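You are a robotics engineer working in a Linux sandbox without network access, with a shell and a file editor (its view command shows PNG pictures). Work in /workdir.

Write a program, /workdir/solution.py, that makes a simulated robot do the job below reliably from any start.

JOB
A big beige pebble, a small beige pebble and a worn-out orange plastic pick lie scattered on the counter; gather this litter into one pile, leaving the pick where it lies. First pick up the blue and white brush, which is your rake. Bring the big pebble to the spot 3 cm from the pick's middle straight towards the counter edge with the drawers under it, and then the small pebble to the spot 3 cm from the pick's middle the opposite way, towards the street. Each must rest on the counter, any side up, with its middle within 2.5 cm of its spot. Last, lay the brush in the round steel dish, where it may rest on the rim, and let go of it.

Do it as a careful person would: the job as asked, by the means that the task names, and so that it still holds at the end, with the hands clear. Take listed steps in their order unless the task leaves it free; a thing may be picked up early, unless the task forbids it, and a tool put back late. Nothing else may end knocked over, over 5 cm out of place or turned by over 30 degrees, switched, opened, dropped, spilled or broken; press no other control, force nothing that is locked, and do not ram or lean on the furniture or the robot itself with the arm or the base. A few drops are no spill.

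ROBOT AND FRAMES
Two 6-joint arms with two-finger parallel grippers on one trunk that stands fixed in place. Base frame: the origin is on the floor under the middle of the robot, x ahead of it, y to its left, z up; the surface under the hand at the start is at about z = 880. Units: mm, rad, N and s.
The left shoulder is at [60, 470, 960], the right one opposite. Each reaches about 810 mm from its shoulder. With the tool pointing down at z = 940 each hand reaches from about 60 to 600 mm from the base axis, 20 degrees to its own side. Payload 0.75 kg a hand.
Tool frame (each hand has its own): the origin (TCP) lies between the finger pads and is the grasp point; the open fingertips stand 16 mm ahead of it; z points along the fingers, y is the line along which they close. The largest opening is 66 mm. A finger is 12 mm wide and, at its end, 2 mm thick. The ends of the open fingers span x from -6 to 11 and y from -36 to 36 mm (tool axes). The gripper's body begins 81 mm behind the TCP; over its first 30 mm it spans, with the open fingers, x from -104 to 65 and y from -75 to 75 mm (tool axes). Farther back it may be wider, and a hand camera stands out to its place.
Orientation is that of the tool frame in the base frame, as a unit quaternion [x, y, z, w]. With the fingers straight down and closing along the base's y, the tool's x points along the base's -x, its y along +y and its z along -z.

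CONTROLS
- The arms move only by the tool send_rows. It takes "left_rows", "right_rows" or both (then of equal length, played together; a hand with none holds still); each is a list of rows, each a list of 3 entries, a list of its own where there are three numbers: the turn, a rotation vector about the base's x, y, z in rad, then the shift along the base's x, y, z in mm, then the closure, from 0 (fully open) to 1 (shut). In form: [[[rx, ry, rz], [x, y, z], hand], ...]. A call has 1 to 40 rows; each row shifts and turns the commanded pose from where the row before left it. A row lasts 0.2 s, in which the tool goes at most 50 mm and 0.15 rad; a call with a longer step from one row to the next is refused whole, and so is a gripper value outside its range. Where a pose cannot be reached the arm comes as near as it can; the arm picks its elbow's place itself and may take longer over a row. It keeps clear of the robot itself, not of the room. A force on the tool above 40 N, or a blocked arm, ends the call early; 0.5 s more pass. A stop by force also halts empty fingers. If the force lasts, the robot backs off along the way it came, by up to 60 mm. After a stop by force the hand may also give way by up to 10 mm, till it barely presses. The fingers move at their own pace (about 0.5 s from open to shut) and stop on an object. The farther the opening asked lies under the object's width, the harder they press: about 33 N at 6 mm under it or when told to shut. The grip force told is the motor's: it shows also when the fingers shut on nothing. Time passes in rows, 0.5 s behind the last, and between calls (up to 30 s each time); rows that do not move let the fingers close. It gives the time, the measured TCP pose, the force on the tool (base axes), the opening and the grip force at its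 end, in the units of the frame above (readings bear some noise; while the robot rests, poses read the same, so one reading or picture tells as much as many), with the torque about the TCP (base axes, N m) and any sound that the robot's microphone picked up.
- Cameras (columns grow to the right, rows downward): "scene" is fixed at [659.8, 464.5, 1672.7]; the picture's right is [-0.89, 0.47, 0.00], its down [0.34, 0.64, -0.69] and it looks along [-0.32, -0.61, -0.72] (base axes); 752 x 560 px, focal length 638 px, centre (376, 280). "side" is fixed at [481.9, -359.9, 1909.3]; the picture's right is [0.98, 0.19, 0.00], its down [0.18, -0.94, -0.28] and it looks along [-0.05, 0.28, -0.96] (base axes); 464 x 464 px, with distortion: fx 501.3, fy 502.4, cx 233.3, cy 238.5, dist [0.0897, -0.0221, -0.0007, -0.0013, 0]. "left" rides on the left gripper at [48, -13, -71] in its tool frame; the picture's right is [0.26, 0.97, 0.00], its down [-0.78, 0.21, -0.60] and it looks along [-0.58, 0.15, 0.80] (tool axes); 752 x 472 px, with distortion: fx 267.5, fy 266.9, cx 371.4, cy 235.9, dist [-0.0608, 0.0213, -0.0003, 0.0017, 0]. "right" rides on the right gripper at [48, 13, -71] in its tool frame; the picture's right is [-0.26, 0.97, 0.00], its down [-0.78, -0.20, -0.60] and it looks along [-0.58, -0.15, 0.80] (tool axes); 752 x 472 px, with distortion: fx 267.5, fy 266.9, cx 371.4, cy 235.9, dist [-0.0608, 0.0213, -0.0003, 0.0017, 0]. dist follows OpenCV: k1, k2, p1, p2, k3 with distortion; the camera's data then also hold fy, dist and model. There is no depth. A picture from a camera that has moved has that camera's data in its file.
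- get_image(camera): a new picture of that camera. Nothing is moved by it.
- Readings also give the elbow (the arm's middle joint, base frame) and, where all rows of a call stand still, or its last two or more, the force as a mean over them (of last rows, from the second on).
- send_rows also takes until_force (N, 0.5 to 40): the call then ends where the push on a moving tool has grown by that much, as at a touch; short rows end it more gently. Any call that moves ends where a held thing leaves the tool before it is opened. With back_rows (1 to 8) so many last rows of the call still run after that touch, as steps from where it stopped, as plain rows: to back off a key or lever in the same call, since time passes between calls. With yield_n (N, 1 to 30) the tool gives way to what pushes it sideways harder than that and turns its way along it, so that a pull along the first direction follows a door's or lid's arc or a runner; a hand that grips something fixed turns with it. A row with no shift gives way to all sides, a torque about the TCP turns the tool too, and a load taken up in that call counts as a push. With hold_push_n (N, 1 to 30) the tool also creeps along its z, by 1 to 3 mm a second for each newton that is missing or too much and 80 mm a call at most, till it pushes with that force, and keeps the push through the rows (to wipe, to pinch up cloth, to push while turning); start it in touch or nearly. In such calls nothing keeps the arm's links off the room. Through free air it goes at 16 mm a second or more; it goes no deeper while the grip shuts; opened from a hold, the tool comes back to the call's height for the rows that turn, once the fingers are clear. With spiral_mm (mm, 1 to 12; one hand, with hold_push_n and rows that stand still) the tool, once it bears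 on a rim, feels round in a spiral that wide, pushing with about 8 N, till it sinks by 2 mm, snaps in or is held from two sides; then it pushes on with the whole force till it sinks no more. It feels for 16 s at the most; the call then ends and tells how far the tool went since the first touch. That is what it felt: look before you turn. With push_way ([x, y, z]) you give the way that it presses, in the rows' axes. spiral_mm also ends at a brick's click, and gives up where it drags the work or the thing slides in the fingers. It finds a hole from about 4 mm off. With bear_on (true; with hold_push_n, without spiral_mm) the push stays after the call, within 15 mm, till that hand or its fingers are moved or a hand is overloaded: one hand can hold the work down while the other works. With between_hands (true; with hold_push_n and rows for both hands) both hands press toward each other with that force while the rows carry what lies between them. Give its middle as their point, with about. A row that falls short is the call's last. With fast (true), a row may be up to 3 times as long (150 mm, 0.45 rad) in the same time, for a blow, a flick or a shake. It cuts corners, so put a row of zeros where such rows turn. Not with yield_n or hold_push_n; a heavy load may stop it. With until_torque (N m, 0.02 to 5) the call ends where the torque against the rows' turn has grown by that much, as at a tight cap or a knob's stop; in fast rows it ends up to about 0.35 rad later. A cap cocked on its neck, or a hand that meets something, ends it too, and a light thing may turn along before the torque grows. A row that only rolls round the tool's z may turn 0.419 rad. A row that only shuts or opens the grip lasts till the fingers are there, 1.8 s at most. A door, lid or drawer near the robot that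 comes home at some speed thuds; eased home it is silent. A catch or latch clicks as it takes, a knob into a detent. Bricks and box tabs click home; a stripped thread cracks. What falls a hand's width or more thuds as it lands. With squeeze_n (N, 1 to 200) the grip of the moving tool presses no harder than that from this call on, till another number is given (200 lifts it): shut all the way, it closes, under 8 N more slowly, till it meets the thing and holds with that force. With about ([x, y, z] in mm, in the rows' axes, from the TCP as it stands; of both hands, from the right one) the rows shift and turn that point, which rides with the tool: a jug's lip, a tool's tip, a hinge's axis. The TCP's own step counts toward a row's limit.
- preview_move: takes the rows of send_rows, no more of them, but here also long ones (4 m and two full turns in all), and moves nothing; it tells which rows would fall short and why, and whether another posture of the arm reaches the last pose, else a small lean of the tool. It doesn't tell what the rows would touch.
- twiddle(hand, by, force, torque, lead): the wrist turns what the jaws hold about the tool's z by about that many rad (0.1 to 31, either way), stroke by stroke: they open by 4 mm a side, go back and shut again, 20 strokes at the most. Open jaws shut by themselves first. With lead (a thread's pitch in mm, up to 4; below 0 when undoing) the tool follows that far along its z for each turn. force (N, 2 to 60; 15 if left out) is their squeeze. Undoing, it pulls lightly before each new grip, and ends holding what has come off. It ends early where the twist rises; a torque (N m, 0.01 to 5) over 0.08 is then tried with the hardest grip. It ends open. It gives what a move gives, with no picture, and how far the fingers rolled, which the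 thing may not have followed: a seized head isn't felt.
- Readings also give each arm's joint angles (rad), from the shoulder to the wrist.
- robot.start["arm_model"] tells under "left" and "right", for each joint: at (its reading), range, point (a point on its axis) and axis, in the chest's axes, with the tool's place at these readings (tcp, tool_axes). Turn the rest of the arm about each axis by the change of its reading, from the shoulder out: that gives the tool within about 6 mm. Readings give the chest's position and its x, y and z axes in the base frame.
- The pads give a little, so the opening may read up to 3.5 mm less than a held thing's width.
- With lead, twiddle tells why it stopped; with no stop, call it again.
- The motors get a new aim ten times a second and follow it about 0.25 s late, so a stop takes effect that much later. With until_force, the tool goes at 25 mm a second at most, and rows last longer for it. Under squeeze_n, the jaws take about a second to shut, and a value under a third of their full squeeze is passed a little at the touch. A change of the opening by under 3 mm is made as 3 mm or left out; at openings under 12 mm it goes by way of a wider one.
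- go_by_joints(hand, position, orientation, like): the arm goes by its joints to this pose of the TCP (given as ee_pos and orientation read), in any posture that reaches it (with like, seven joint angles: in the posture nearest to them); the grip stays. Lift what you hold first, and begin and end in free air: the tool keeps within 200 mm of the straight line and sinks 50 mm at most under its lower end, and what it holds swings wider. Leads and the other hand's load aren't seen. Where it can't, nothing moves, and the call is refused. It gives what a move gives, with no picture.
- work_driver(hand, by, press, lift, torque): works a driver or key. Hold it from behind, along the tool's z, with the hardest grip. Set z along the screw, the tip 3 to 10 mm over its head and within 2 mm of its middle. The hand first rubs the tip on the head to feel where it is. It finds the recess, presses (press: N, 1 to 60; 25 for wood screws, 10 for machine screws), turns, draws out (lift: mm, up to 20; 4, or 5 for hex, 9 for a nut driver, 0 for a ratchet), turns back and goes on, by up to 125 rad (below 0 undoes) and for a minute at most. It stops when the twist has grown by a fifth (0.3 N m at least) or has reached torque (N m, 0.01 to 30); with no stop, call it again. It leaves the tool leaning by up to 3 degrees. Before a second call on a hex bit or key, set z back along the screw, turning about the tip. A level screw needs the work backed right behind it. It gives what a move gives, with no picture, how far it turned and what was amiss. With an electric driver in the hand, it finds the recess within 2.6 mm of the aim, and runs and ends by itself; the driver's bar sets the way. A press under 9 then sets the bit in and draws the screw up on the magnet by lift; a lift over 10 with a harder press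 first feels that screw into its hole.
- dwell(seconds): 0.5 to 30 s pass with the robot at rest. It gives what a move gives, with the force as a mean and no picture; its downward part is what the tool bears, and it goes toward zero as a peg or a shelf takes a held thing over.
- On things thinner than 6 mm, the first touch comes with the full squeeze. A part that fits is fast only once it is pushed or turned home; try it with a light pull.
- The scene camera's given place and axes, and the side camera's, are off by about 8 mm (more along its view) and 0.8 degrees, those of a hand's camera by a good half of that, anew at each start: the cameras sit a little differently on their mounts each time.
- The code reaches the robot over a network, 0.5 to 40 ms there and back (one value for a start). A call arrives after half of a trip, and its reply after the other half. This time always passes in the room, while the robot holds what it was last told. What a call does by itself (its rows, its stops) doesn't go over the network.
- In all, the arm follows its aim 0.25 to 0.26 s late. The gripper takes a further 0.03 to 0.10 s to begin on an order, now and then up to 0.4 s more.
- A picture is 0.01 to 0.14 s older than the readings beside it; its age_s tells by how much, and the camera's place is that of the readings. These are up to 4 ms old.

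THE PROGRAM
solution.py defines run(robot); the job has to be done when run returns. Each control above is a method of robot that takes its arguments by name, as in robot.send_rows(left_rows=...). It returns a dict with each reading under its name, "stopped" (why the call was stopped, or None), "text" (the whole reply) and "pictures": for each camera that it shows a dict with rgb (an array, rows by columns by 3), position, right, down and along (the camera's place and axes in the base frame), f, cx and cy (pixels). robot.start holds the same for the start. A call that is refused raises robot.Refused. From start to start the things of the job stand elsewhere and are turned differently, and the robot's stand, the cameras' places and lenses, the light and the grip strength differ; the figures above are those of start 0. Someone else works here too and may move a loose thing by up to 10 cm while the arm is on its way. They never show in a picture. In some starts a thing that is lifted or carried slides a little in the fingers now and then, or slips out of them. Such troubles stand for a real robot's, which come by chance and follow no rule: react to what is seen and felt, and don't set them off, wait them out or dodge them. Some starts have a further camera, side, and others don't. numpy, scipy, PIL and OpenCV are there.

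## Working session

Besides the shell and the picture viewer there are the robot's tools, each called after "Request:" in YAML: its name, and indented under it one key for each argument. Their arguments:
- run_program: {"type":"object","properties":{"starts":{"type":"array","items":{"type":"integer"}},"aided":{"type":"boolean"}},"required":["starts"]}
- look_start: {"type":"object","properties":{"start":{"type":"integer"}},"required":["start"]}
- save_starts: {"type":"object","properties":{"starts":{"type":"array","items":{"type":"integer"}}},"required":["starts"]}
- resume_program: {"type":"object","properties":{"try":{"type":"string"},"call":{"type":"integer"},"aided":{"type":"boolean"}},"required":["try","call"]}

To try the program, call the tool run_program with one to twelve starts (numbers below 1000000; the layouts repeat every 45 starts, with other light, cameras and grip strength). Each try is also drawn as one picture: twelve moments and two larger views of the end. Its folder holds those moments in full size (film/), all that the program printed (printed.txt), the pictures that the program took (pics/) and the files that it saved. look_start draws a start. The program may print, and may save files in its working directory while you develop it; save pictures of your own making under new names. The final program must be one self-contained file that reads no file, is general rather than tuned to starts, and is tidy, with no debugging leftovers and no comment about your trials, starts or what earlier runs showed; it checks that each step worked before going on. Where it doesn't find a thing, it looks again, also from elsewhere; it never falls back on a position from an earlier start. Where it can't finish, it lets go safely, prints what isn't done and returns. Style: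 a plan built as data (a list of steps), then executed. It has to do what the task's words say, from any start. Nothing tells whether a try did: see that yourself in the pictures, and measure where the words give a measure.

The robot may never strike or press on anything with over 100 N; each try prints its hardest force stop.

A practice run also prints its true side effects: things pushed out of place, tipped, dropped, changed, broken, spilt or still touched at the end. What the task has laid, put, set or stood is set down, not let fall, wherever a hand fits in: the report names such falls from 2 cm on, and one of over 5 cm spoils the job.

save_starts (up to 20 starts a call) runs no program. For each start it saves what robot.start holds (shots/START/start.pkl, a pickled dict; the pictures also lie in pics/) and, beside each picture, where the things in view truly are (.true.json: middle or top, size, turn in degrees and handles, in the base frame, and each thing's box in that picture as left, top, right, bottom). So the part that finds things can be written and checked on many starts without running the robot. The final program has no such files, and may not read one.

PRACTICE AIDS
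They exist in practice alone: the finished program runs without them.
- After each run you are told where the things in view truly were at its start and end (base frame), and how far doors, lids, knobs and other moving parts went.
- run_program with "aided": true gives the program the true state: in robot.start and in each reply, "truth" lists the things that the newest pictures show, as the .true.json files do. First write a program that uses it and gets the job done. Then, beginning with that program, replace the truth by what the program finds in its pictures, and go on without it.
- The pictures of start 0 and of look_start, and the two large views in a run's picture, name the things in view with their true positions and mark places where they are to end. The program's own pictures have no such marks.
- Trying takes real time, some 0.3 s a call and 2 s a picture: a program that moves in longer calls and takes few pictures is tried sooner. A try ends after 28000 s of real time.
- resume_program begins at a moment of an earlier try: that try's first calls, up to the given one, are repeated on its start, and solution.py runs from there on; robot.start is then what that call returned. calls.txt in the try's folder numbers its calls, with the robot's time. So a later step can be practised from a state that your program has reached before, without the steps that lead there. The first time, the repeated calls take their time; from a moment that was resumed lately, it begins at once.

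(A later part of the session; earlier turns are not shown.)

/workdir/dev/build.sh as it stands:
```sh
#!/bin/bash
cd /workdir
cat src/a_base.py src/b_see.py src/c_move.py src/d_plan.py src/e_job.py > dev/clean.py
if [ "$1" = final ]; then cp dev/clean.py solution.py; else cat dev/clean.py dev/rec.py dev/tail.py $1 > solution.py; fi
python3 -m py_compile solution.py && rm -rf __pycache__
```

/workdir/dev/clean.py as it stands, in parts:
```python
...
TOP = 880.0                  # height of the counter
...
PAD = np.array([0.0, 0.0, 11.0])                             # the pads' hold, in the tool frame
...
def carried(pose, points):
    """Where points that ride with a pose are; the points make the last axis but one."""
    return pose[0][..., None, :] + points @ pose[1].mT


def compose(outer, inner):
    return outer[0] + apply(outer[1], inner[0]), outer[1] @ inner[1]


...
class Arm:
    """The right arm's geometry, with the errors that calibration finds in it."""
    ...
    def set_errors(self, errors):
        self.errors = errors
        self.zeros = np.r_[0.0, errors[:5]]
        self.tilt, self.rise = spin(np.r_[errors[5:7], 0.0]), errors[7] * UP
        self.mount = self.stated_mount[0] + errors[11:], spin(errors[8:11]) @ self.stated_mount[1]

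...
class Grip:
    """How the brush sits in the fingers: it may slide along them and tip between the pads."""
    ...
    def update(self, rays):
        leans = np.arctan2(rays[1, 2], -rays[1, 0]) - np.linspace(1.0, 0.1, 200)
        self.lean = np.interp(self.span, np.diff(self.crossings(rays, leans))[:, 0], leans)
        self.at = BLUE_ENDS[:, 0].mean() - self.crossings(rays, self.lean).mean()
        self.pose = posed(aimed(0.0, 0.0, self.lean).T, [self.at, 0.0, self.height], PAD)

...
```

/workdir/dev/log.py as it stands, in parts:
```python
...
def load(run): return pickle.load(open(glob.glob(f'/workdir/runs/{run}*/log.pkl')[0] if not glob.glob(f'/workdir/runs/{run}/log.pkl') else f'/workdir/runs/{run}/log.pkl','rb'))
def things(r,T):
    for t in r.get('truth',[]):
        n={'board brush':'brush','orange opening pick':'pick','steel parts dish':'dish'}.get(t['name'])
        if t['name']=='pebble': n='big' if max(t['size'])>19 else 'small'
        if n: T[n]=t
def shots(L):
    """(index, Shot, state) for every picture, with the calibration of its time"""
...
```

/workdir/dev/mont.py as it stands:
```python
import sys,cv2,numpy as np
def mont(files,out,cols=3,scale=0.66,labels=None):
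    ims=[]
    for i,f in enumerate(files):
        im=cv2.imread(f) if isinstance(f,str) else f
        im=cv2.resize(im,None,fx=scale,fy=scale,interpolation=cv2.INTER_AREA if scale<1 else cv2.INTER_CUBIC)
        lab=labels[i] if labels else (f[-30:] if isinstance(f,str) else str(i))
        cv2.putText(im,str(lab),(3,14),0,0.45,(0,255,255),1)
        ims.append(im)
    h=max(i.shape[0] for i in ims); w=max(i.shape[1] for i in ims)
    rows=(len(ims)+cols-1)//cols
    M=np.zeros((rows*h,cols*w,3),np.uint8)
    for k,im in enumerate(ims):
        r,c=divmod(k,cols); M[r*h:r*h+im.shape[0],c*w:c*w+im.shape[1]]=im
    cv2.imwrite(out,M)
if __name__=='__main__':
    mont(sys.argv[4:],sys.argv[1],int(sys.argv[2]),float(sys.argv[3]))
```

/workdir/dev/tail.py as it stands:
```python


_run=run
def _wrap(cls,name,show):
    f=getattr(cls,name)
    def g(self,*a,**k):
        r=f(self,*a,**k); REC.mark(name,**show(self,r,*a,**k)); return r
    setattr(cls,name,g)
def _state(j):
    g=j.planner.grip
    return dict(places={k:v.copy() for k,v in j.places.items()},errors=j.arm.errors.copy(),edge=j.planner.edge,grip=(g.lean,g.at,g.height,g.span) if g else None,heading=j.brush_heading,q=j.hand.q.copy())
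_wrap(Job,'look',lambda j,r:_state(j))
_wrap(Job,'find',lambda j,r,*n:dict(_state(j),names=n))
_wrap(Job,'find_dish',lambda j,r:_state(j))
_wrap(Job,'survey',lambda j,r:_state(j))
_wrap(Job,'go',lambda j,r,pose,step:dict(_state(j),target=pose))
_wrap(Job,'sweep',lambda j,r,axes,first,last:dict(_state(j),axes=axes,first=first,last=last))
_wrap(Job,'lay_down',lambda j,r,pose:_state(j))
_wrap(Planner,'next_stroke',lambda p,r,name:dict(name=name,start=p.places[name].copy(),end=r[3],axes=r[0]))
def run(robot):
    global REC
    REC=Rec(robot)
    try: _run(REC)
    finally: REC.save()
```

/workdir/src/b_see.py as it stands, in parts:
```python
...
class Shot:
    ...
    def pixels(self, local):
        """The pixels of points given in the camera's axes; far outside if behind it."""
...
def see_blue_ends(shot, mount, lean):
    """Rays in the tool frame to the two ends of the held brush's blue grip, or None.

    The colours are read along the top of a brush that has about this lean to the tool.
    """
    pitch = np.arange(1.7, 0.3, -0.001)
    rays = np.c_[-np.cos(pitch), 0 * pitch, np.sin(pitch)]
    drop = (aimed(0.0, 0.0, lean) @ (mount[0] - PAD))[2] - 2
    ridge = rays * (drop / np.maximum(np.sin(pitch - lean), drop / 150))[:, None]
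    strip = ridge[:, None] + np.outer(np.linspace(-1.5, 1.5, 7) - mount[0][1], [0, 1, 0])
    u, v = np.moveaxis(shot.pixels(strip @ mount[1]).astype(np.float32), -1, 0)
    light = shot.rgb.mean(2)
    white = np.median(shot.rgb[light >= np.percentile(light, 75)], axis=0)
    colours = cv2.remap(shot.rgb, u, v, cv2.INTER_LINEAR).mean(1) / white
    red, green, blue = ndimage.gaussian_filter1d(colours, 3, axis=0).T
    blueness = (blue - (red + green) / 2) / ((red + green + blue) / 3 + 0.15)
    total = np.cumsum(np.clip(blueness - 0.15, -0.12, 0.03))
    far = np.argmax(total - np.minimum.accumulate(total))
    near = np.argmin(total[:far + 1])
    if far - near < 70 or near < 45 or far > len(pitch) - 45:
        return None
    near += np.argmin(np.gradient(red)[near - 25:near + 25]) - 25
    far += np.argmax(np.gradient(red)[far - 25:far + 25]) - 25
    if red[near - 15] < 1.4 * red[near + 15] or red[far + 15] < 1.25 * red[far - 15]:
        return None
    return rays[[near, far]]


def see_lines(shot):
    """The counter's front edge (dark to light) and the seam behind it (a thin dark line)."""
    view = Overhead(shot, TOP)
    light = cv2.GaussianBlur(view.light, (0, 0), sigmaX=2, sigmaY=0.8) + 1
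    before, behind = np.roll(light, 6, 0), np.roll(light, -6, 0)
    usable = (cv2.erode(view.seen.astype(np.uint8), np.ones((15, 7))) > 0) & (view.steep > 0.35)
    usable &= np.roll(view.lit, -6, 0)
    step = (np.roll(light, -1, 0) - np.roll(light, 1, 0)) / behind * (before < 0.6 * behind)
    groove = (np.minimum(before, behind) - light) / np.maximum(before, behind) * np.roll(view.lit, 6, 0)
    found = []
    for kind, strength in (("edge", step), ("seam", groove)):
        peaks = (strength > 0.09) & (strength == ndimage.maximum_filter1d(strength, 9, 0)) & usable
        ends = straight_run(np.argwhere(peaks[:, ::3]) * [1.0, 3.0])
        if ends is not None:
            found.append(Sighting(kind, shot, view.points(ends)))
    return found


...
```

```bash
cd /workdir && python3 - <<'E'
s=open('src/b_see.py').read()
old=s[s.index('    total = np.cumsum(np.clip(blueness'):s.index('def see_lines(')]
new='''    total = np.cumsum(np.clip(blueness - 0.15, -0.12, 0.03))
    far = np.argmax(total - np.minimum.accumulate(total))
    if not 150 < far < len(pitch) - 45:
        return None
    far += np.argmax(np.gradient(red)[far - 25:far + 25]) - 25
    fall = np.gradient(red) * (red < 2 * np.roll(red, -15) + 0.5) * (np.roll(blueness, -15) > 0)
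    near = 20 + np.argmin((np.gradient(red) / np.roll(red, -15))[20:far - 70])
    near += np.argmin(np.gradient(red)[near - 10:near + 10]) - 10
    if red[near - 15] < 1.3 * red[near + 15] or red[far + 15] < 1.25 * red[far - 15]:
        return None
    return rays[[near, far]]


'''
open('src/b_see.py','w').write(s.replace(old,new))
E
dev/build.sh; cat > dev/t13.py <<'E'
exec(open('dev/log.py').read().split("if __name__")[0])
ims=[];labs=[]
for run in sys.argv[1:]:
    L=load(run); G=None; o=run+' '; W={}; w=66; T={}; arm=Arm(L[0][2])
    for i,(n,k,r) in enumerate(L):
        w=r.get('right_width',w); things(r,T); W[i]=(w,T.get('brush'))
    for i,s,st in shots(L):
        w,b=W[i]
        if not 5<w<18: G=None; continue
        if st: arm.set_errors(st['errors'])
        pose=arm.pose(s.joints); tl=np.arctan2(-pose[1][2,0],-pose[1][2,2])
        rays=see_blue_ends(s,s.mount,G.lean if G else tl)
        if rays is not None:
            if G is None: G=Grip(s.mount[0],rays,tl,(pose[0]+pose[1]@PAD)[2]-TOP); o+='\n  NEW span %.1f: '%G.span
            G.update(rays); B=compose(pose,G.pose); foot=carried(B,np.array([[186,4,0],[186,-4,0],[4,0,0.]]))[:,2].min()
            o+='%.1f/%.0f(%+.0f) '%(np.degrees(G.lean),G.at,foot-b['foot_top_z'][0])
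        else: o+='None '
        im=s.rgb[...,::-1].copy()
        if rays is not None:
            for px in s.pixels((rays*[[85],[145]]-[0,s.mount[0][1],0])@s.mount[1]): cv2.circle(im,tuple(px.round().astype(int)),1,(0,0,255),-1)
        if rays is None or abs(foot-b['foot_top_z'][0])>3.5: ims.append(im[110:320,290:450]); labs.append('%s %d'%(run[4:],i))
    print(o)
if ims: mont(ims[:28],'view/a.png',7,1.4,labs)
E
python3 dev/t13.py 009_start1 009_start2 009_start5
```

```text
009_start1 
  NEW span -622.3: -26.4/20(-9) -2.7/58(+17) 
  NEW span -575.9: -25.3/22(-9) -18.0/49(+44) 
  NEW span 72.0: 40.3/36(-0) 
  NEW span 72.4: 40.2/37(+1) 40.2/37(+1) 40.3/37(+0) 40.3/37(+1) 40.5/38(+1) 42.7/37(+1) 42.6/38(+1) 48.4/37(-1) 46.8/37(+2) None None None 48.8/36(-0) None 51.3/37(+2) None 46.4/48(+10) 48.7/38(+2) 48.4/38(+2) None 
009_start2 
  NEW span 76.8: 40.6/32(-0) 
  NEW span 74.7: 40.3/34(+1) None 
  NEW span 75.9: 40.3/34(+1) 
  NEW span 75.3: 37.8/33(+1) 
  NEW span 74.4: 34.7/38(-0) 34.6/38(-1) 34.7/38(-2) 34.8/38(-2) 34.8/38(-0) 35.0/38(-2) 35.0/38(+1) 34.9/39(-1) 34.9/39(-1) 34.9/39(-1) 35.0/38(-0) 34.8/38(-1) 34.8/38(-0) 34.9/38(-1) 34.9/38(+1) 
009_start5 
  NEW span 72.6: 40.5/38(-0) 
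  NEW span 73.0: 40.4/35(+1) 
  NEW span 72.5: 40.1/35(+1) 
  NEW span 74.2: 40.5/34(-0) 
  NEW span 73.8: 40.3/37(+2) 
  NEW span 73.7: 40.6/28(-0) 
  NEW span 73.1: 31.9/39(-0) 33.4/39(+1) 33.4/39(+1) 36.5/39(+1) 32.5/40(+1) 32.4/40(-0) 32.4/40(-1) 32.5/40(-0) 32.5/40(+1) 32.5/40(+1) 32.7/40(-0) 32.7/40(+0) 32.7/40(+0) 35.2/40(+2) 35.2/40(+0) 35.2/40(+2) 35.3/40(-0) 40.6/39(+3) 43.1/38(+2) 
```

View /workdir/view/a.png

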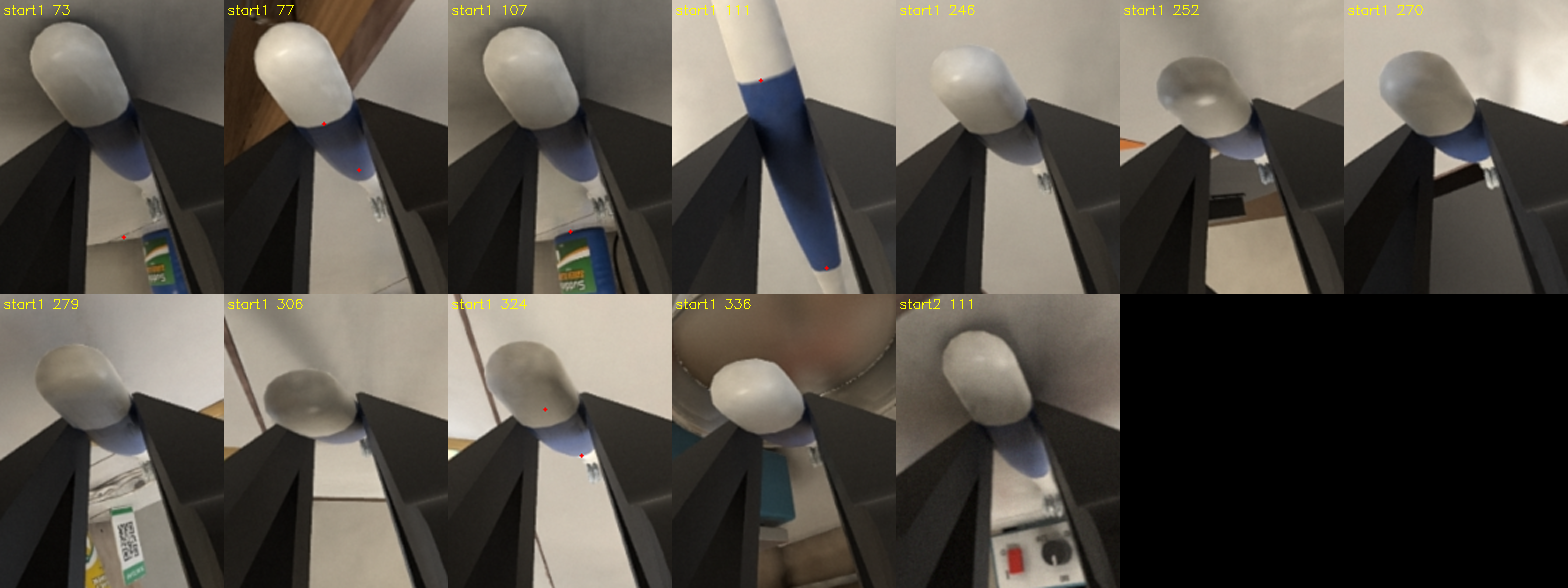

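```bash
cd /workdir && ls && ls dev runs && cat dev/build.sh && wc -l src/*.py && cat src/a_base.py
```

```text
dev
pics
runs
shots
solution.py
src
start0
view
dev:
an1.py
build.sh
cal_007_start17.pkl
cal_007_start2.pkl
cal_007_start20.pkl
cal_007_start26.pkl
cam.py
clean.py
exp2.py
exp3.py
exp4.py
exp5.py
exp_head.py
feat_007_start17.pkl
feat_007_start2.pkl
feat_007_start20.pkl
feat_007_start26.pkl
kin.py
log.py
mont.py
rec.py
rows.pkl
see.py
t1.py
t10.py
t11.py
t12.py
t13.py
t2.py
t3.py
t4.py
t5.py
t6.py
t7.py
t8.py
t9.py
tab.py
tail.py

runs:
004_start5
005_start1
005_start5
005_start9
006_start1
006_start5
007_start17
007_start2
007_start20
007_start26
008_start1
008_start2
008_start5
008_start9
009_start1
009_start2
009_start5
009_start9
#!/bin/bash
cd /workdir
cat src/a_base.py src/b_see.py src/c_move.py src/d_plan.py src/e_job.py > dev/clean.py
if [ "$1" = final ]; then cp dev/clean.py solution.py; else cat dev/clean.py dev/rec.py dev/tail.py $1 > solution.py; fi
python3 -m py_compile solution.py && rm -rf __pycache__
  224 src/a_base.py
  297 src/b_see.py
   63 src/c_move.py
  237 src/d_plan.py
  282 src/e_job.py
 1103 total
"""Rake two pebbles to either side of a pick with a brush, then lay the brush in a dish.

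The right hand does the work and its camera does the looking. A few first pictures
calibrate the arm against the counter; from then on every stroke is planned from a new
picture. Lengths are in mm and angles in rad, in the calibrated base frame. A tool pose
is a pair (place, axes), and most functions also take stacks of poses.
"""
import cv2
import numpy as np
from scipy import ndimage
from scipy.optimize import least_squares
from scipy.signal import fftconvolve
from scipy.sparse.csgraph import dijkstra
from scipy.spatial.transform import Rotation

TOP = 880.0                  # height of the counter
UP = np.array([0.0, 0.0, 1.0])
FINGERS_DOWN = np.diag([-1.0, 1.0, -1.0])

# The brush's frame: origin under its tail, x towards the head, z along the bristles.
BRUSH_LENGTH = 190.0
BLUE_ENDS = np.array([[24.5, 0.0, 9.3], [96.5, 0.0, 7.6]])   # on top of the blue grip
GRIP_AT = 42.0               # where the fingers take it
RAKE_AT = 172.0              # where the side of its head meets a pebble
PAD = np.array([0.0, 0.0, 11.0])                             # the pads' hold, in the tool frame

DISH_RADIUS, DISH_HEIGHT = 73.0, 42.0
RADIUS = {"big": 10.5, "small": 8.5, "pick": 14.0, "dish": DISH_RADIUS + 2}
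HEIGHT = {"big": 12.0, "small": 10.0, "pick": 1.5, "dish": DISH_HEIGHT}
SPOT = {"big": -30.0, "small": 30.0}                         # from the pick, away from the edge
PILE = ("big", "small", "pick")


class Trouble(Exception):
    """A step cannot be done."""


class Setback(Trouble):
    """A step has gone wrong and is worth another try."""


# ------------------------------------------------------------------------------ geometry

def turn(axis, angle):
    """Rotation matrices about the x, y or z axis (0, 1 or 2)."""
    angle = np.asarray(angle, float)
    i, j = (axis + 1) % 3, (axis + 2) % 3
    m = np.zeros(angle.shape + (3, 3))
    m[..., axis, axis] = 1
    m[..., i, i] = m[..., j, j] = np.cos(angle)
    m[..., j, i], m[..., i, j] = np.sin(angle), -np.sin(angle)
    return m


def spin(vector):
    return Rotation.from_rotvec(vector).as_matrix()


def apply(matrix, vector):
    return (matrix @ np.asarray(vector, float)[..., None])[..., 0]


def carried(pose, points):
    """Where points that ride with a pose are; the points make the last axis but one."""
    return pose[0][..., None, :] + points @ pose[1].mT


def compose(outer, inner):
    return outer[0] + apply(outer[1], inner[0]), outer[1] @ inner[1]


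def inverse(pose):
    return -apply(pose[1].mT, pose[0]), pose[1].mT


def posed(axes, point, place):
    """The pose with these axes that has its own point at a place."""
    return place - apply(axes, point), axes


def raised(pose, by):
    return pose[0] + by * UP, pose[1]


def one_of(poses, index):
    return poses[0][index], poses[1][index]


def norm(v):
    return np.linalg.norm(v, axis=-1)


def unit(v):
    return v / np.maximum(norm(v), 1e-9)[..., None]


def way(angle):
    return np.stack([np.cos(angle), np.sin(angle)], -1)


def bearing(v):
    return np.arctan2(v[..., 1], v[..., 0])


def wrap(angle):
    return (angle + np.pi) % (2 * np.pi) - np.pi


def at_height(xy, z):
    xy = np.asarray(xy, float)
    return np.concatenate([xy, np.broadcast_to(z, xy.shape[:-1])[..., None]], -1)


def sloped(heading, roll, slope):
    """Axes whose x goes along the heading and down the slope."""
    return turn(2, heading) @ turn(0, roll) @ turn(1, slope)


def aimed(heading, roll, lean):
    """Tool axes: fingers down and leaning towards the heading, where the camera looks."""
    return sloped(heading, roll, -np.asarray(lean)) @ FINGERS_DOWN


def shortfall(value, wanted):
    """A cost that is 0 where a value is as large as wanted and 1 where it is 0."""
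    return np.maximum(1 - value / wanted, 0) ** 2


def grid(*ranges):
    return [a.ravel() for a in np.meshgrid(*ranges, indexing="ij")]


# ---------------------------------------------------------------------------- kinematics

class Arm:
    """The right arm's geometry, with the errors that calibration finds in it."""

    JOINTS = [0, 1, 3, 4, 5, 6]
    LINK_TO_TOOL = np.array([[0.0, 0, 1], [0, 1, 0], [-1, 0, 0]])
    # Likely size of each error: five joint zeros, the stand's tilt and height, and the
    # turn and shift of the camera on its mount.
    ERROR_SIZE = np.array([0.015, 0.015, 0.06, 0.05, 0.03, 0.005, 0.005, 4.0,
                           0.005, 0.005, 0.005, 5.0, 5.0, 5.0])

    def __init__(self, start):
        model, chest = start["arm_model"]["right"], np.array(start["chest position"])
        self.shoulder, elbow, wrist = np.array(model["point"])[[1, 3, 5]] + chest
        tcp, axes = model["tcp"] + chest, np.array(model["tool_axes"]).T
        upper = elbow - self.shoulder
        self.lengths = norm(upper), norm(wrist - elbow), norm(tcp - wrist)
        self.crook = np.arctan2(upper[:2] @ way(model["at"][0]), upper[2]) - model["at"][1]
        self.limits = np.array(model["range"])[self.JOINTS]
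        camera = start["pictures"]["right"]
        self.stated_mount = axes.T @ (camera["position"] - tcp), axes.T @ camera_axes(camera)
        self.set_errors(np.zeros(len(self.ERROR_SIZE)))

    def set_errors(self, errors):
        self.errors = errors
        self.zeros = np.r_[0.0, errors[:5]]
        self.tilt, self.rise = spin(np.r_[errors[5:7], 0.0]), errors[7] * UP
        self.mount = self.stated_mount[0] + errors[11:], spin(errors[8:11]) @ self.stated_mount[1]

    def stated_pose(self, q):
        """The tool pose that the robot reports at these joint angles."""
        upper, fore, hand = self.lengths
        waist = turn(2, q[..., 0])
        forearm = waist @ turn(1, q[..., 1] + q[..., 2] - np.pi / 2)
        link = forearm @ turn(0, q[..., 3]) @ turn(1, q[..., 4]) @ turn(0, q[..., 5])
        place = (self.shoulder + upper * (waist @ turn(1, q[..., 1] + self.crook))[..., 2]
                 + fore * forearm[..., 0] + hand * link[..., 0])
        return place, link @ self.LINK_TO_TOOL

    def stated_joints(self, pose):
        """The inverse of stated_pose, with the elbow up and the wrist bent down."""
        upper, fore, hand = self.lengths
        wrist = pose[0] - hand * pose[1][..., 2] - self.shoulder
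        span = np.clip(norm(wrist), 20, upper + fore - 0.01)
        inner = np.arccos((upper ** 2 + span ** 2 - fore ** 2) / (2 * upper * span))
        bend = np.pi - np.arccos((upper ** 2 + fore ** 2 - span ** 2) / (2 * upper * fore))
        waist = bearing(wrist)
        shoulder = np.arctan2(norm(wrist[..., :2]), wrist[..., 2]) - inner - self.crook
        elbow = bend + self.crook
        forearm = turn(2, waist) @ turn(1, shoulder + elbow - np.pi / 2)
        m = forearm.mT @ pose[1] @ self.LINK_TO_TOOL.T
        return np.stack([waist, shoulder, elbow, np.arctan2(m[..., 1, 0], -m[..., 2, 0]),
                         np.arccos(np.clip(m[..., 0, 0], -1, 1)),
                         np.arctan2(m[..., 0, 1], m[..., 0, 2])], -1)

    def pose(self, q):
        """The tool's true pose at these joint readings."""
        place, axes = self.stated_pose(q + self.zeros)
        return apply(self.tilt, place - self.shoulder) + self.shoulder + self.rise, self.tilt @ axes

    def joints(self, pose):
        place = apply(self.tilt.T, pose[0] - self.shoulder - self.rise) + self.shoulder
        return self.stated_joints((place, self.tilt.T @ pose[1])) - self.zeros

    def camera(self, pose):
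        return compose(pose, self.mount)

    def joints_of_picture(self, picture):
        axes = camera_axes(picture) @ self.stated_mount[1].T
        return self.stated_joints((picture["position"] - axes @ self.stated_mount[0], axes))

    def slack(self, q):
        """How far (rad) the joints are from a limit, a stretched arm or a straight wrist."""
        low = np.maximum(self.limits[:, 0] + 0.04, [-1.2, -1.2, 0.5, -1.7, 0.25, -9])
        high = np.minimum(self.limits[:, 1] - 0.04, [1.9, 9, 2.75, 1.7, 9, 9])
        return np.minimum(q - low, high - q).min(-1)

    def lead(self, q, going):
        """How far the joints' commands must lie from q to hold it against weight and friction."""
        elbow = self.lengths[0] * np.sin(q[..., 1] + self.crook)
        fore = self.lengths[1] * np.sin(q[..., 1] + q[..., 2])
        hand = 100 * np.cos(q[..., 1] + q[..., 2] - np.pi / 2 + q[..., 4])
        loads = (19 * elbow + 12 * fore + 7 * hand) / 1000, (12 * fore + 7 * hand) / 1000
        lead = going * np.array([0.0022, 0.0066, 0.009, 0.0023, 0.004, 0.003])
        lead[..., 1] += 0.0019 * going[..., 1] * np.abs(loads[0]) - 0.0032 * loads[0]
        lead[..., 2] -= 0.002 * loads[1]
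        return lead


def camera_axes(picture):
    return np.array([picture["right"], picture["down"], picture["along"]], float).T
```

```bash
cd /workdir && cat src/b_see.py
```

```text
# -------------------------------------------------------------------------------- seeing

class Shot:
    """A picture with the pose (place, axes) of the camera that took it."""

    def __init__(self, picture, pose=None):
        self.rgb = picture.get("rgb")
        self.pose = pose or (np.array(picture["position"], float), camera_axes(picture))
        self.focal = np.array([picture["f"], picture.get("fy", picture["f"])])
        self.centre = np.array([picture["cx"], picture["cy"]])
        self.lens = picture.get("dist", np.zeros(5))

    def local(self, points):
        return (points - self.pose[0]) @ self.pose[1]

    def pixels(self, local):
        """The pixels of points given in the camera's axes; far outside if behind it."""
        x, y = np.moveaxis(np.clip(local[..., :2] / np.maximum(local[..., 2:], 1e-3), -3, 3), -1, 0)
        k1, k2, p1, p2, k3 = self.lens
        r2 = x * x + y * y
        gain = 1 + r2 * (k1 + r2 * (k2 + r2 * k3))
        uv = np.stack([x * gain + 2 * p1 * x * y + p2 * (r2 + 2 * x * x),
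                       y * gain + p1 * (r2 + 2 * y * y) + 2 * p2 * x * y], -1)
        return np.where(((local[..., 2] > 5) & (r2 < 3.6))[..., None], uv * self.focal + self.centre, -1e4)


def tints(rgb):
    """Brightness, yellowness and redness."""
    r, g, b = np.moveaxis(rgb.astype(np.float32), -1, 0)
    light = (r + g + b) / 3
    return light, ((r + g) / 2 - b) / (light + 15), (r - g) / (light + 15)


def blur(image, sigma):
    return cv2.GaussianBlur(image, (0, 0), sigma)


class Overhead:
    """A shot redrawn as seen from above on a level plane, 1 mm to the cell, x down the rows."""

    CORNER, SIZE = np.array([140.0, -680.0]), (720, 1060)

    def __init__(self, shot, height):
        self.shot, self.height = shot, height
        local = shot.local(self.points(np.moveaxis(np.indices(self.SIZE), 0, -1))).astype(np.float32)
        u, v = np.moveaxis(shot.pixels(local).astype(np.float32), -1, 0)
        rows, columns = shot.rgb.shape[:2]
        self.steep = (shot.pose[0][2] - height) / norm(local)
        self.seen = (u > 1) & (u < columns - 2) & (v > 1) & (v < rows - 2) & (self.steep > 0.25)
        self.light, self.yellow, self.red = tints(cv2.remap(shot.rgb, u, v, cv2.INTER_LINEAR))
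        self.white = np.percentile(self.light[self.seen], 75) if self.seen.any() else 255.0
        self.lit = self.seen & (self.light > 0.45 * self.white)

    def points(self, cells):
        return at_height(self.CORNER + cells, self.height)

    def against_counter(self, tint):
        """A tint less that of the bare counter nearby."""
        if not self.lit.any():
            return np.zeros_like(tint)
        bare = self.lit & (self.yellow < np.percentile(self.yellow[self.lit], 70) + 0.1)
        small = cv2.resize(tint, None, fx=0.25, fy=0.25, interpolation=cv2.INTER_AREA)
        known = cv2.resize(bare.astype(np.float32), small.shape[::-1], interpolation=cv2.INTER_AREA) > 0.99
        nearest = ndimage.distance_transform_edt(~known, return_distances=False, return_indices=True)
        levels = np.clip(small[tuple(nearest)] * 250 + 100, 0, 255).round().astype(np.uint8)
        counter = (cv2.medianBlur(levels, 17).astype(np.float32) - 100) / 250
        return blur(np.where(self.light > 0.14 * self.white, tint - cv2.resize(counter, tint.shape[::-1]), 0), 0.8)

    def patches(self, strength, least, areas):
        """Patches that stand out, cut at half their strength: (window, mask, its cells)."""
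        labels = ndimage.label((strength > least) & self.seen)[0]
        for label, box in enumerate(ndimage.find_objects(labels), 1):
            window = tuple(slice(max(0, s.start - 10), s.stop + 10) for s in box)
            core = labels[window] == label
            if not areas[0] / 2 < core.sum() < areas[1] * 2:
                continue
            parts = ndimage.label((strength[window] > np.percentile(strength[window][core], 70) / 2)
                                  & self.seen[window])[0]
            mask = ndimage.binary_fill_holes(parts == np.bincount(parts[core & (parts > 0)]).argmax())
            if areas[0] < mask.sum() < areas[1]:
                yield window, mask, np.argwhere(mask) + [window[0].start, window[1].start]

    def is_whole(self, window, mask):
        """Whether no finger, edge or picture border cuts into a patch."""
        away = ndimage.distance_transform_edt(~mask)
        hidden = ndimage.binary_opening(~self.lit[window] & (away > 1), np.ones((5, 5)))
        return (hidden & (away < 4)).sum() < 8 and self.seen[window][away < 3].all()


class Sighting:
    """A thing or a stretch of line in a shot, kept as rays so that it can be placed anew."""

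    def __init__(self, kind, shot, points, size=0.0, whole=True):
        self.kind, self.shot, self.size, self.whole = kind, shot, size, whole
        self.rays, self.height = unit(shot.local(points)), points[..., 2].mean()

    @property
    def xy(self):
        place, axes = self.shot.pose
        rays = self.rays @ axes.T
        return place[:2] + rays[..., :2] * (self.height - place[2]) / rays[..., 2:]


def see_things(shot, height=TOP + 4.5):
    """The pick (orange), pebbles (beige) and the brush's grip (blue) on the bare counter."""
    view = Overhead(shot, height)
    yellow, red = view.against_counter(view.yellow), view.against_counter(view.red)
    found = []
    for kind, strength, least in (("pick", red, 0.2), ("pebble", yellow * (blur(red, 1.5) < 0.21), 0.09)):
        for window, mask, cells in view.patches(strength, least, (110, 1100)):
            away = ndimage.distance_transform_edt(~mask)
            ring = (away > 2.5) & (away < 7) & view.lit[window]
            across, along = np.sqrt(np.linalg.eigvalsh(np.cov(cells.T)))
            if ring.sum() < 100 or along > 2.7 * across:
                continue
            beige, orange = np.median(yellow[window][mask]), np.median(red[window][mask])
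            stain = np.percentile(np.abs(yellow[window][ring]), 70)
            steep, middle = view.steep[tuple(cells[len(cells) // 2])], view.points(cells.mean(0))
            size = len(cells) / (1 + 0.75 * np.sqrt(1 - steep ** 2) / steep)
            whole = view.is_whole(window, mask) and steep > 0.42
            if kind == "pick" and orange > 0.28 and beige > 0.3 and stain < 0.12 and 200 < len(cells) < 520:
                found.append(Sighting(kind, shot, middle, whole=whole))
                found[-1].height = TOP + 1
            if kind == "pebble" and 0.12 < beige < 0.33 and 0.02 < orange and stain < 0.065 and 100 < size < 400:
                found.append(Sighting(kind, shot, middle, size, whole))
    for window, mask, cells in view.patches(-yellow, 0.3, (450, 2200)):
        spread, axes = np.linalg.eigh(np.cov(cells.T))
        along = (cells - cells.mean(0)) @ axes[:, 1]
        if 60 < np.ptp(along) < 95 and spread[0] < 40 and np.median(red[window][mask]) > -0.5:
            found.append(Sighting("brush", shot, view.points(cells.mean(0)), whole=view.is_whole(window, mask)))
            found[-1].height += 2
            found[-1].heading = bearing(axes[:, 1] * np.sign((along ** 3).mean()))
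    return found


def see_dish(shot):
    """The middle of the dish, from the circles of its rim and its floor, or None."""
    x, y = np.mgrid[-80:81, -80:81]
    votes = 0
    for height, radius, weight in ((DISH_HEIGHT, DISH_RADIUS, 1.0), (2.0, DISH_RADIUS - 5, 0.5)):
        view = Overhead(shot, TOP + height)
        slope_x, slope_y = np.gradient(blur(np.log(view.light + 20), 1.2))
        slope = (slope_x + 1j * slope_y) * (cv2.erode(view.seen.astype(np.uint8), np.ones((9, 9))) > 0)
        edges = slope ** 2 / (np.abs(slope) ** 2 + 0.015 ** 2)
        ring = np.exp(-((np.hypot(x, y) - radius) / 2.5) ** 2 - 2j * np.arctan2(y, x))
        votes += weight * fftconvolve(edges, ring / np.abs(ring).sum(), "same").real
    best = np.unravel_index(votes.argmax(), votes.shape)
    return (Overhead.CORNER + best, votes.max())


def see_blue_ends(shot, mount, lean):
    """Rays in the tool frame to the two ends of the held brush's blue grip, or None.

    The colours are read along the top of a brush that has about this lean to the tool.
    """
    pitch = np.arange(1.7, 0.3, -0.001)
    rays = np.c_[-np.cos(pitch), 0 * pitch, np.sin(pitch)]
    drop = (aimed(0.0, 0.0, lean) @ (mount[0] - PAD))[2] - 2
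    ridge = rays * (drop / np.maximum(np.sin(pitch - lean), drop / 150))[:, None]
    strip = ridge[:, None] + np.outer(np.linspace(-1.5, 1.5, 7) - mount[0][1], [0, 1, 0])
    u, v = np.moveaxis(shot.pixels(strip @ mount[1]).astype(np.float32), -1, 0)
    light = shot.rgb.mean(2)
    white = np.median(shot.rgb[light >= np.percentile(light, 75)], axis=0)
    colours = cv2.remap(shot.rgb, u, v, cv2.INTER_LINEAR).mean(1) / white
    red, green, blue = ndimage.gaussian_filter1d(colours, 3, axis=0).T
    blueness = (blue - (red + green) / 2) / ((red + green + blue) / 3 + 0.15)
    total = np.cumsum(np.clip(blueness - 0.15, -0.12, 0.03))
    far = np.argmax(total - np.minimum.accumulate(total))
    if not 150 < far < len(pitch) - 45:
        return None
    far += np.argmax(np.gradient(red)[far - 25:far + 25]) - 25
    fall = np.gradient(red) * (red < 2 * np.roll(red, -15) + 0.5) * (np.roll(blueness, -15) > 0)
    near = 20 + np.argmin((np.gradient(red) / np.roll(red, -15))[20:far - 70])
    near += np.argmin(np.gradient(red)[near - 10:near + 10]) - 10
    if red[near - 15] < 1.3 * red[near + 15] or red[far + 15] < 1.25 * red[far - 15]:
        return None
    return rays[[near, far]]


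def see_lines(shot):
    """The counter's front edge (dark to light) and the seam behind it (a thin dark line)."""
    view = Overhead(shot, TOP)
    light = cv2.GaussianBlur(view.light, (0, 0), sigmaX=2, sigmaY=0.8) + 1
    before, behind = np.roll(light, 6, 0), np.roll(light, -6, 0)
    usable = (cv2.erode(view.seen.astype(np.uint8), np.ones((15, 7))) > 0) & (view.steep > 0.35)
    usable &= np.roll(view.lit, -6, 0)
    step = (np.roll(light, -1, 0) - np.roll(light, 1, 0)) / behind * (before < 0.6 * behind)
    groove = (np.minimum(before, behind) - light) / np.maximum(before, behind) * np.roll(view.lit, 6, 0)
    found = []
    for kind, strength in (("edge", step), ("seam", groove)):
        peaks = (strength > 0.09) & (strength == ndimage.maximum_filter1d(strength, 9, 0)) & usable
        ends = straight_run(np.argwhere(peaks[:, ::3]) * [1.0, 3.0])
        if ends is not None:
            found.append(Sighting(kind, shot, view.points(ends)))
    return found


def straight_run(cells):
    """The ends of the longest straight run of cells that goes roughly along y, or None."""
    if len(cells) < 40:
        return None
    x, y = cells.T
    slopes = np.arange(-0.2, 0.2, 0.004)
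    votes = [np.convolve(np.bincount((x - s * y + 300).astype(int), minlength=1400), np.ones(3), "same")
             for s in slopes]
    best, offset = np.unravel_index(np.argmax(votes), np.shape(votes))
    line = slopes[best], offset - 299.5
    for tolerance in (3.0, 1.5):
        on = np.abs(np.polyval(line, y) - x) < tolerance
        if on.sum() < 40:
            return None
        line = np.polyfit(y[on], x[on], 1)
    ends = np.percentile(y[on], [8, 92])
    return np.c_[np.polyval(line, ends), ends]


def gather(sightings, radius):
    """Sightings grouped by place, the largest group first."""
    groups, left = [], list(sightings)
    while left:
        places = np.array([s.xy for s in left])
        near = norm(places[:, None] - places) < radius
        near = near[near.sum(1).argmax()]
        groups.append([s for s, n in zip(left, near) if n])
        left = [s for s, n in zip(left, near) if not n]
    return groups


def middle_of(group):
    return np.median([s.xy for s in group], axis=0)


def size_of(group):
    return np.median([s.size for s in group])


def find_lines(sightings):
    """The sightings of the edge and of the seam that most shots agree on, and their x."""
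    chosen, offsets, nearest = [], [], 0.0
    for kind, span in (("edge", (150, 360)), ("seam", (200, 330))):
        lines = [s for s in sightings if s.kind == kind and span[0] < s.xy[:, 0].mean() - nearest < span[1]]
        x = np.array([s.xy[:, 0].mean() for s in lines])
        nearest = np.median(x) if lines else 0.0
        chosen += [s for s, at in zip(lines, x) if abs(at - nearest) < 50]
        offsets.append(nearest)
    if sum(s.kind == "edge" for s in chosen) < 2:
        raise Trouble("the counter's edge is not to be seen")
    return chosen, offsets


def calibrate(arm, shots, sightings):
    """Fit the arm's errors so that all shots agree on the things and lines on the counter.

    Returns the edge as (its x at y = 0, its slope) and the median misfit in pixels.
    """
    q = np.array([shot.joints for shot in shots])
    count = len(arm.ERROR_SIZE)
    lines, offsets = find_lines(sightings)
    line_shot = np.array([shots.index(s.shot) for s in lines])
    line_kind = np.array([s.kind == "seam" for s in lines], int)
    line_rays = np.array([s.rays for s in lines])
    edge = np.r_[offsets, 0.0]

    def misfits(x):
        arm.set_errors(x[:count] * arm.ERROR_SIZE)
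        place, axes = arm.camera(arm.pose(q))
        marks = at_height(x[count + 3:].reshape(-1, 2)[mark], heights)
        things = (unit(apply(axes[mark_shot].mT, marks - place[mark_shot])) - mark_rays)[:, :2]
        on_line = at_height(np.c_[x[count + line_kind], 0 * line_kind], TOP)
        normal = unit(np.cross([x[count + 2] / 1000, 1, 0], on_line - place[line_shot]))
        along = apply(line_rays, apply(axes[line_shot].mT, normal))
        return 300 * np.r_[things * weights[:, None], along]

    def softened(x):
        off = misfits(x)
        excess = (norm(off)[:, None] / scale) ** 2 + 1e-9
        return np.r_[np.ravel(off * np.sqrt(np.log1p(excess) / excess)), 0.4 * x[:count]]

    for radius, scale, kinds in ((90, 10.0, ("pick", "brush")), (20, 2.0, ("pick", "brush", "pebble")),
                                 (8, 1.0, ("pick", "brush", "pebble"))):
        groups = [g for kind in kinds
                  for g in gather([s for s in sightings if s.kind == kind and s.whole], radius) if len(g) > 1]
        if not groups:
            raise Trouble("nothing on the counter was seen twice")
        members = [s for g in groups for s in g]
        mark = np.repeat(np.arange(len(groups)), [len(g) for g in groups])
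        mark_shot = np.array([shots.index(s.shot) for s in members])
        mark_rays, heights = np.array([s.rays for s in members]), np.array([s.height for s in members])
        weights = np.array([{"pick": 1.0, "pebble": 0.8, "brush": 0.3}[s.kind] for s in members])
        x = np.r_[arm.errors / arm.ERROR_SIZE, edge, np.ravel([middle_of(g) for g in groups])]
        x = least_squares(softened, x, x_scale="jac", max_nfev=40).x
        misfit, edge = np.median(norm(misfits(x))), x[count:count + 3]
        for shot in shots:
            shot.pose = arm.camera(arm.pose(shot.joints))
    return (edge[0], edge[2] / 1000), misfit
```

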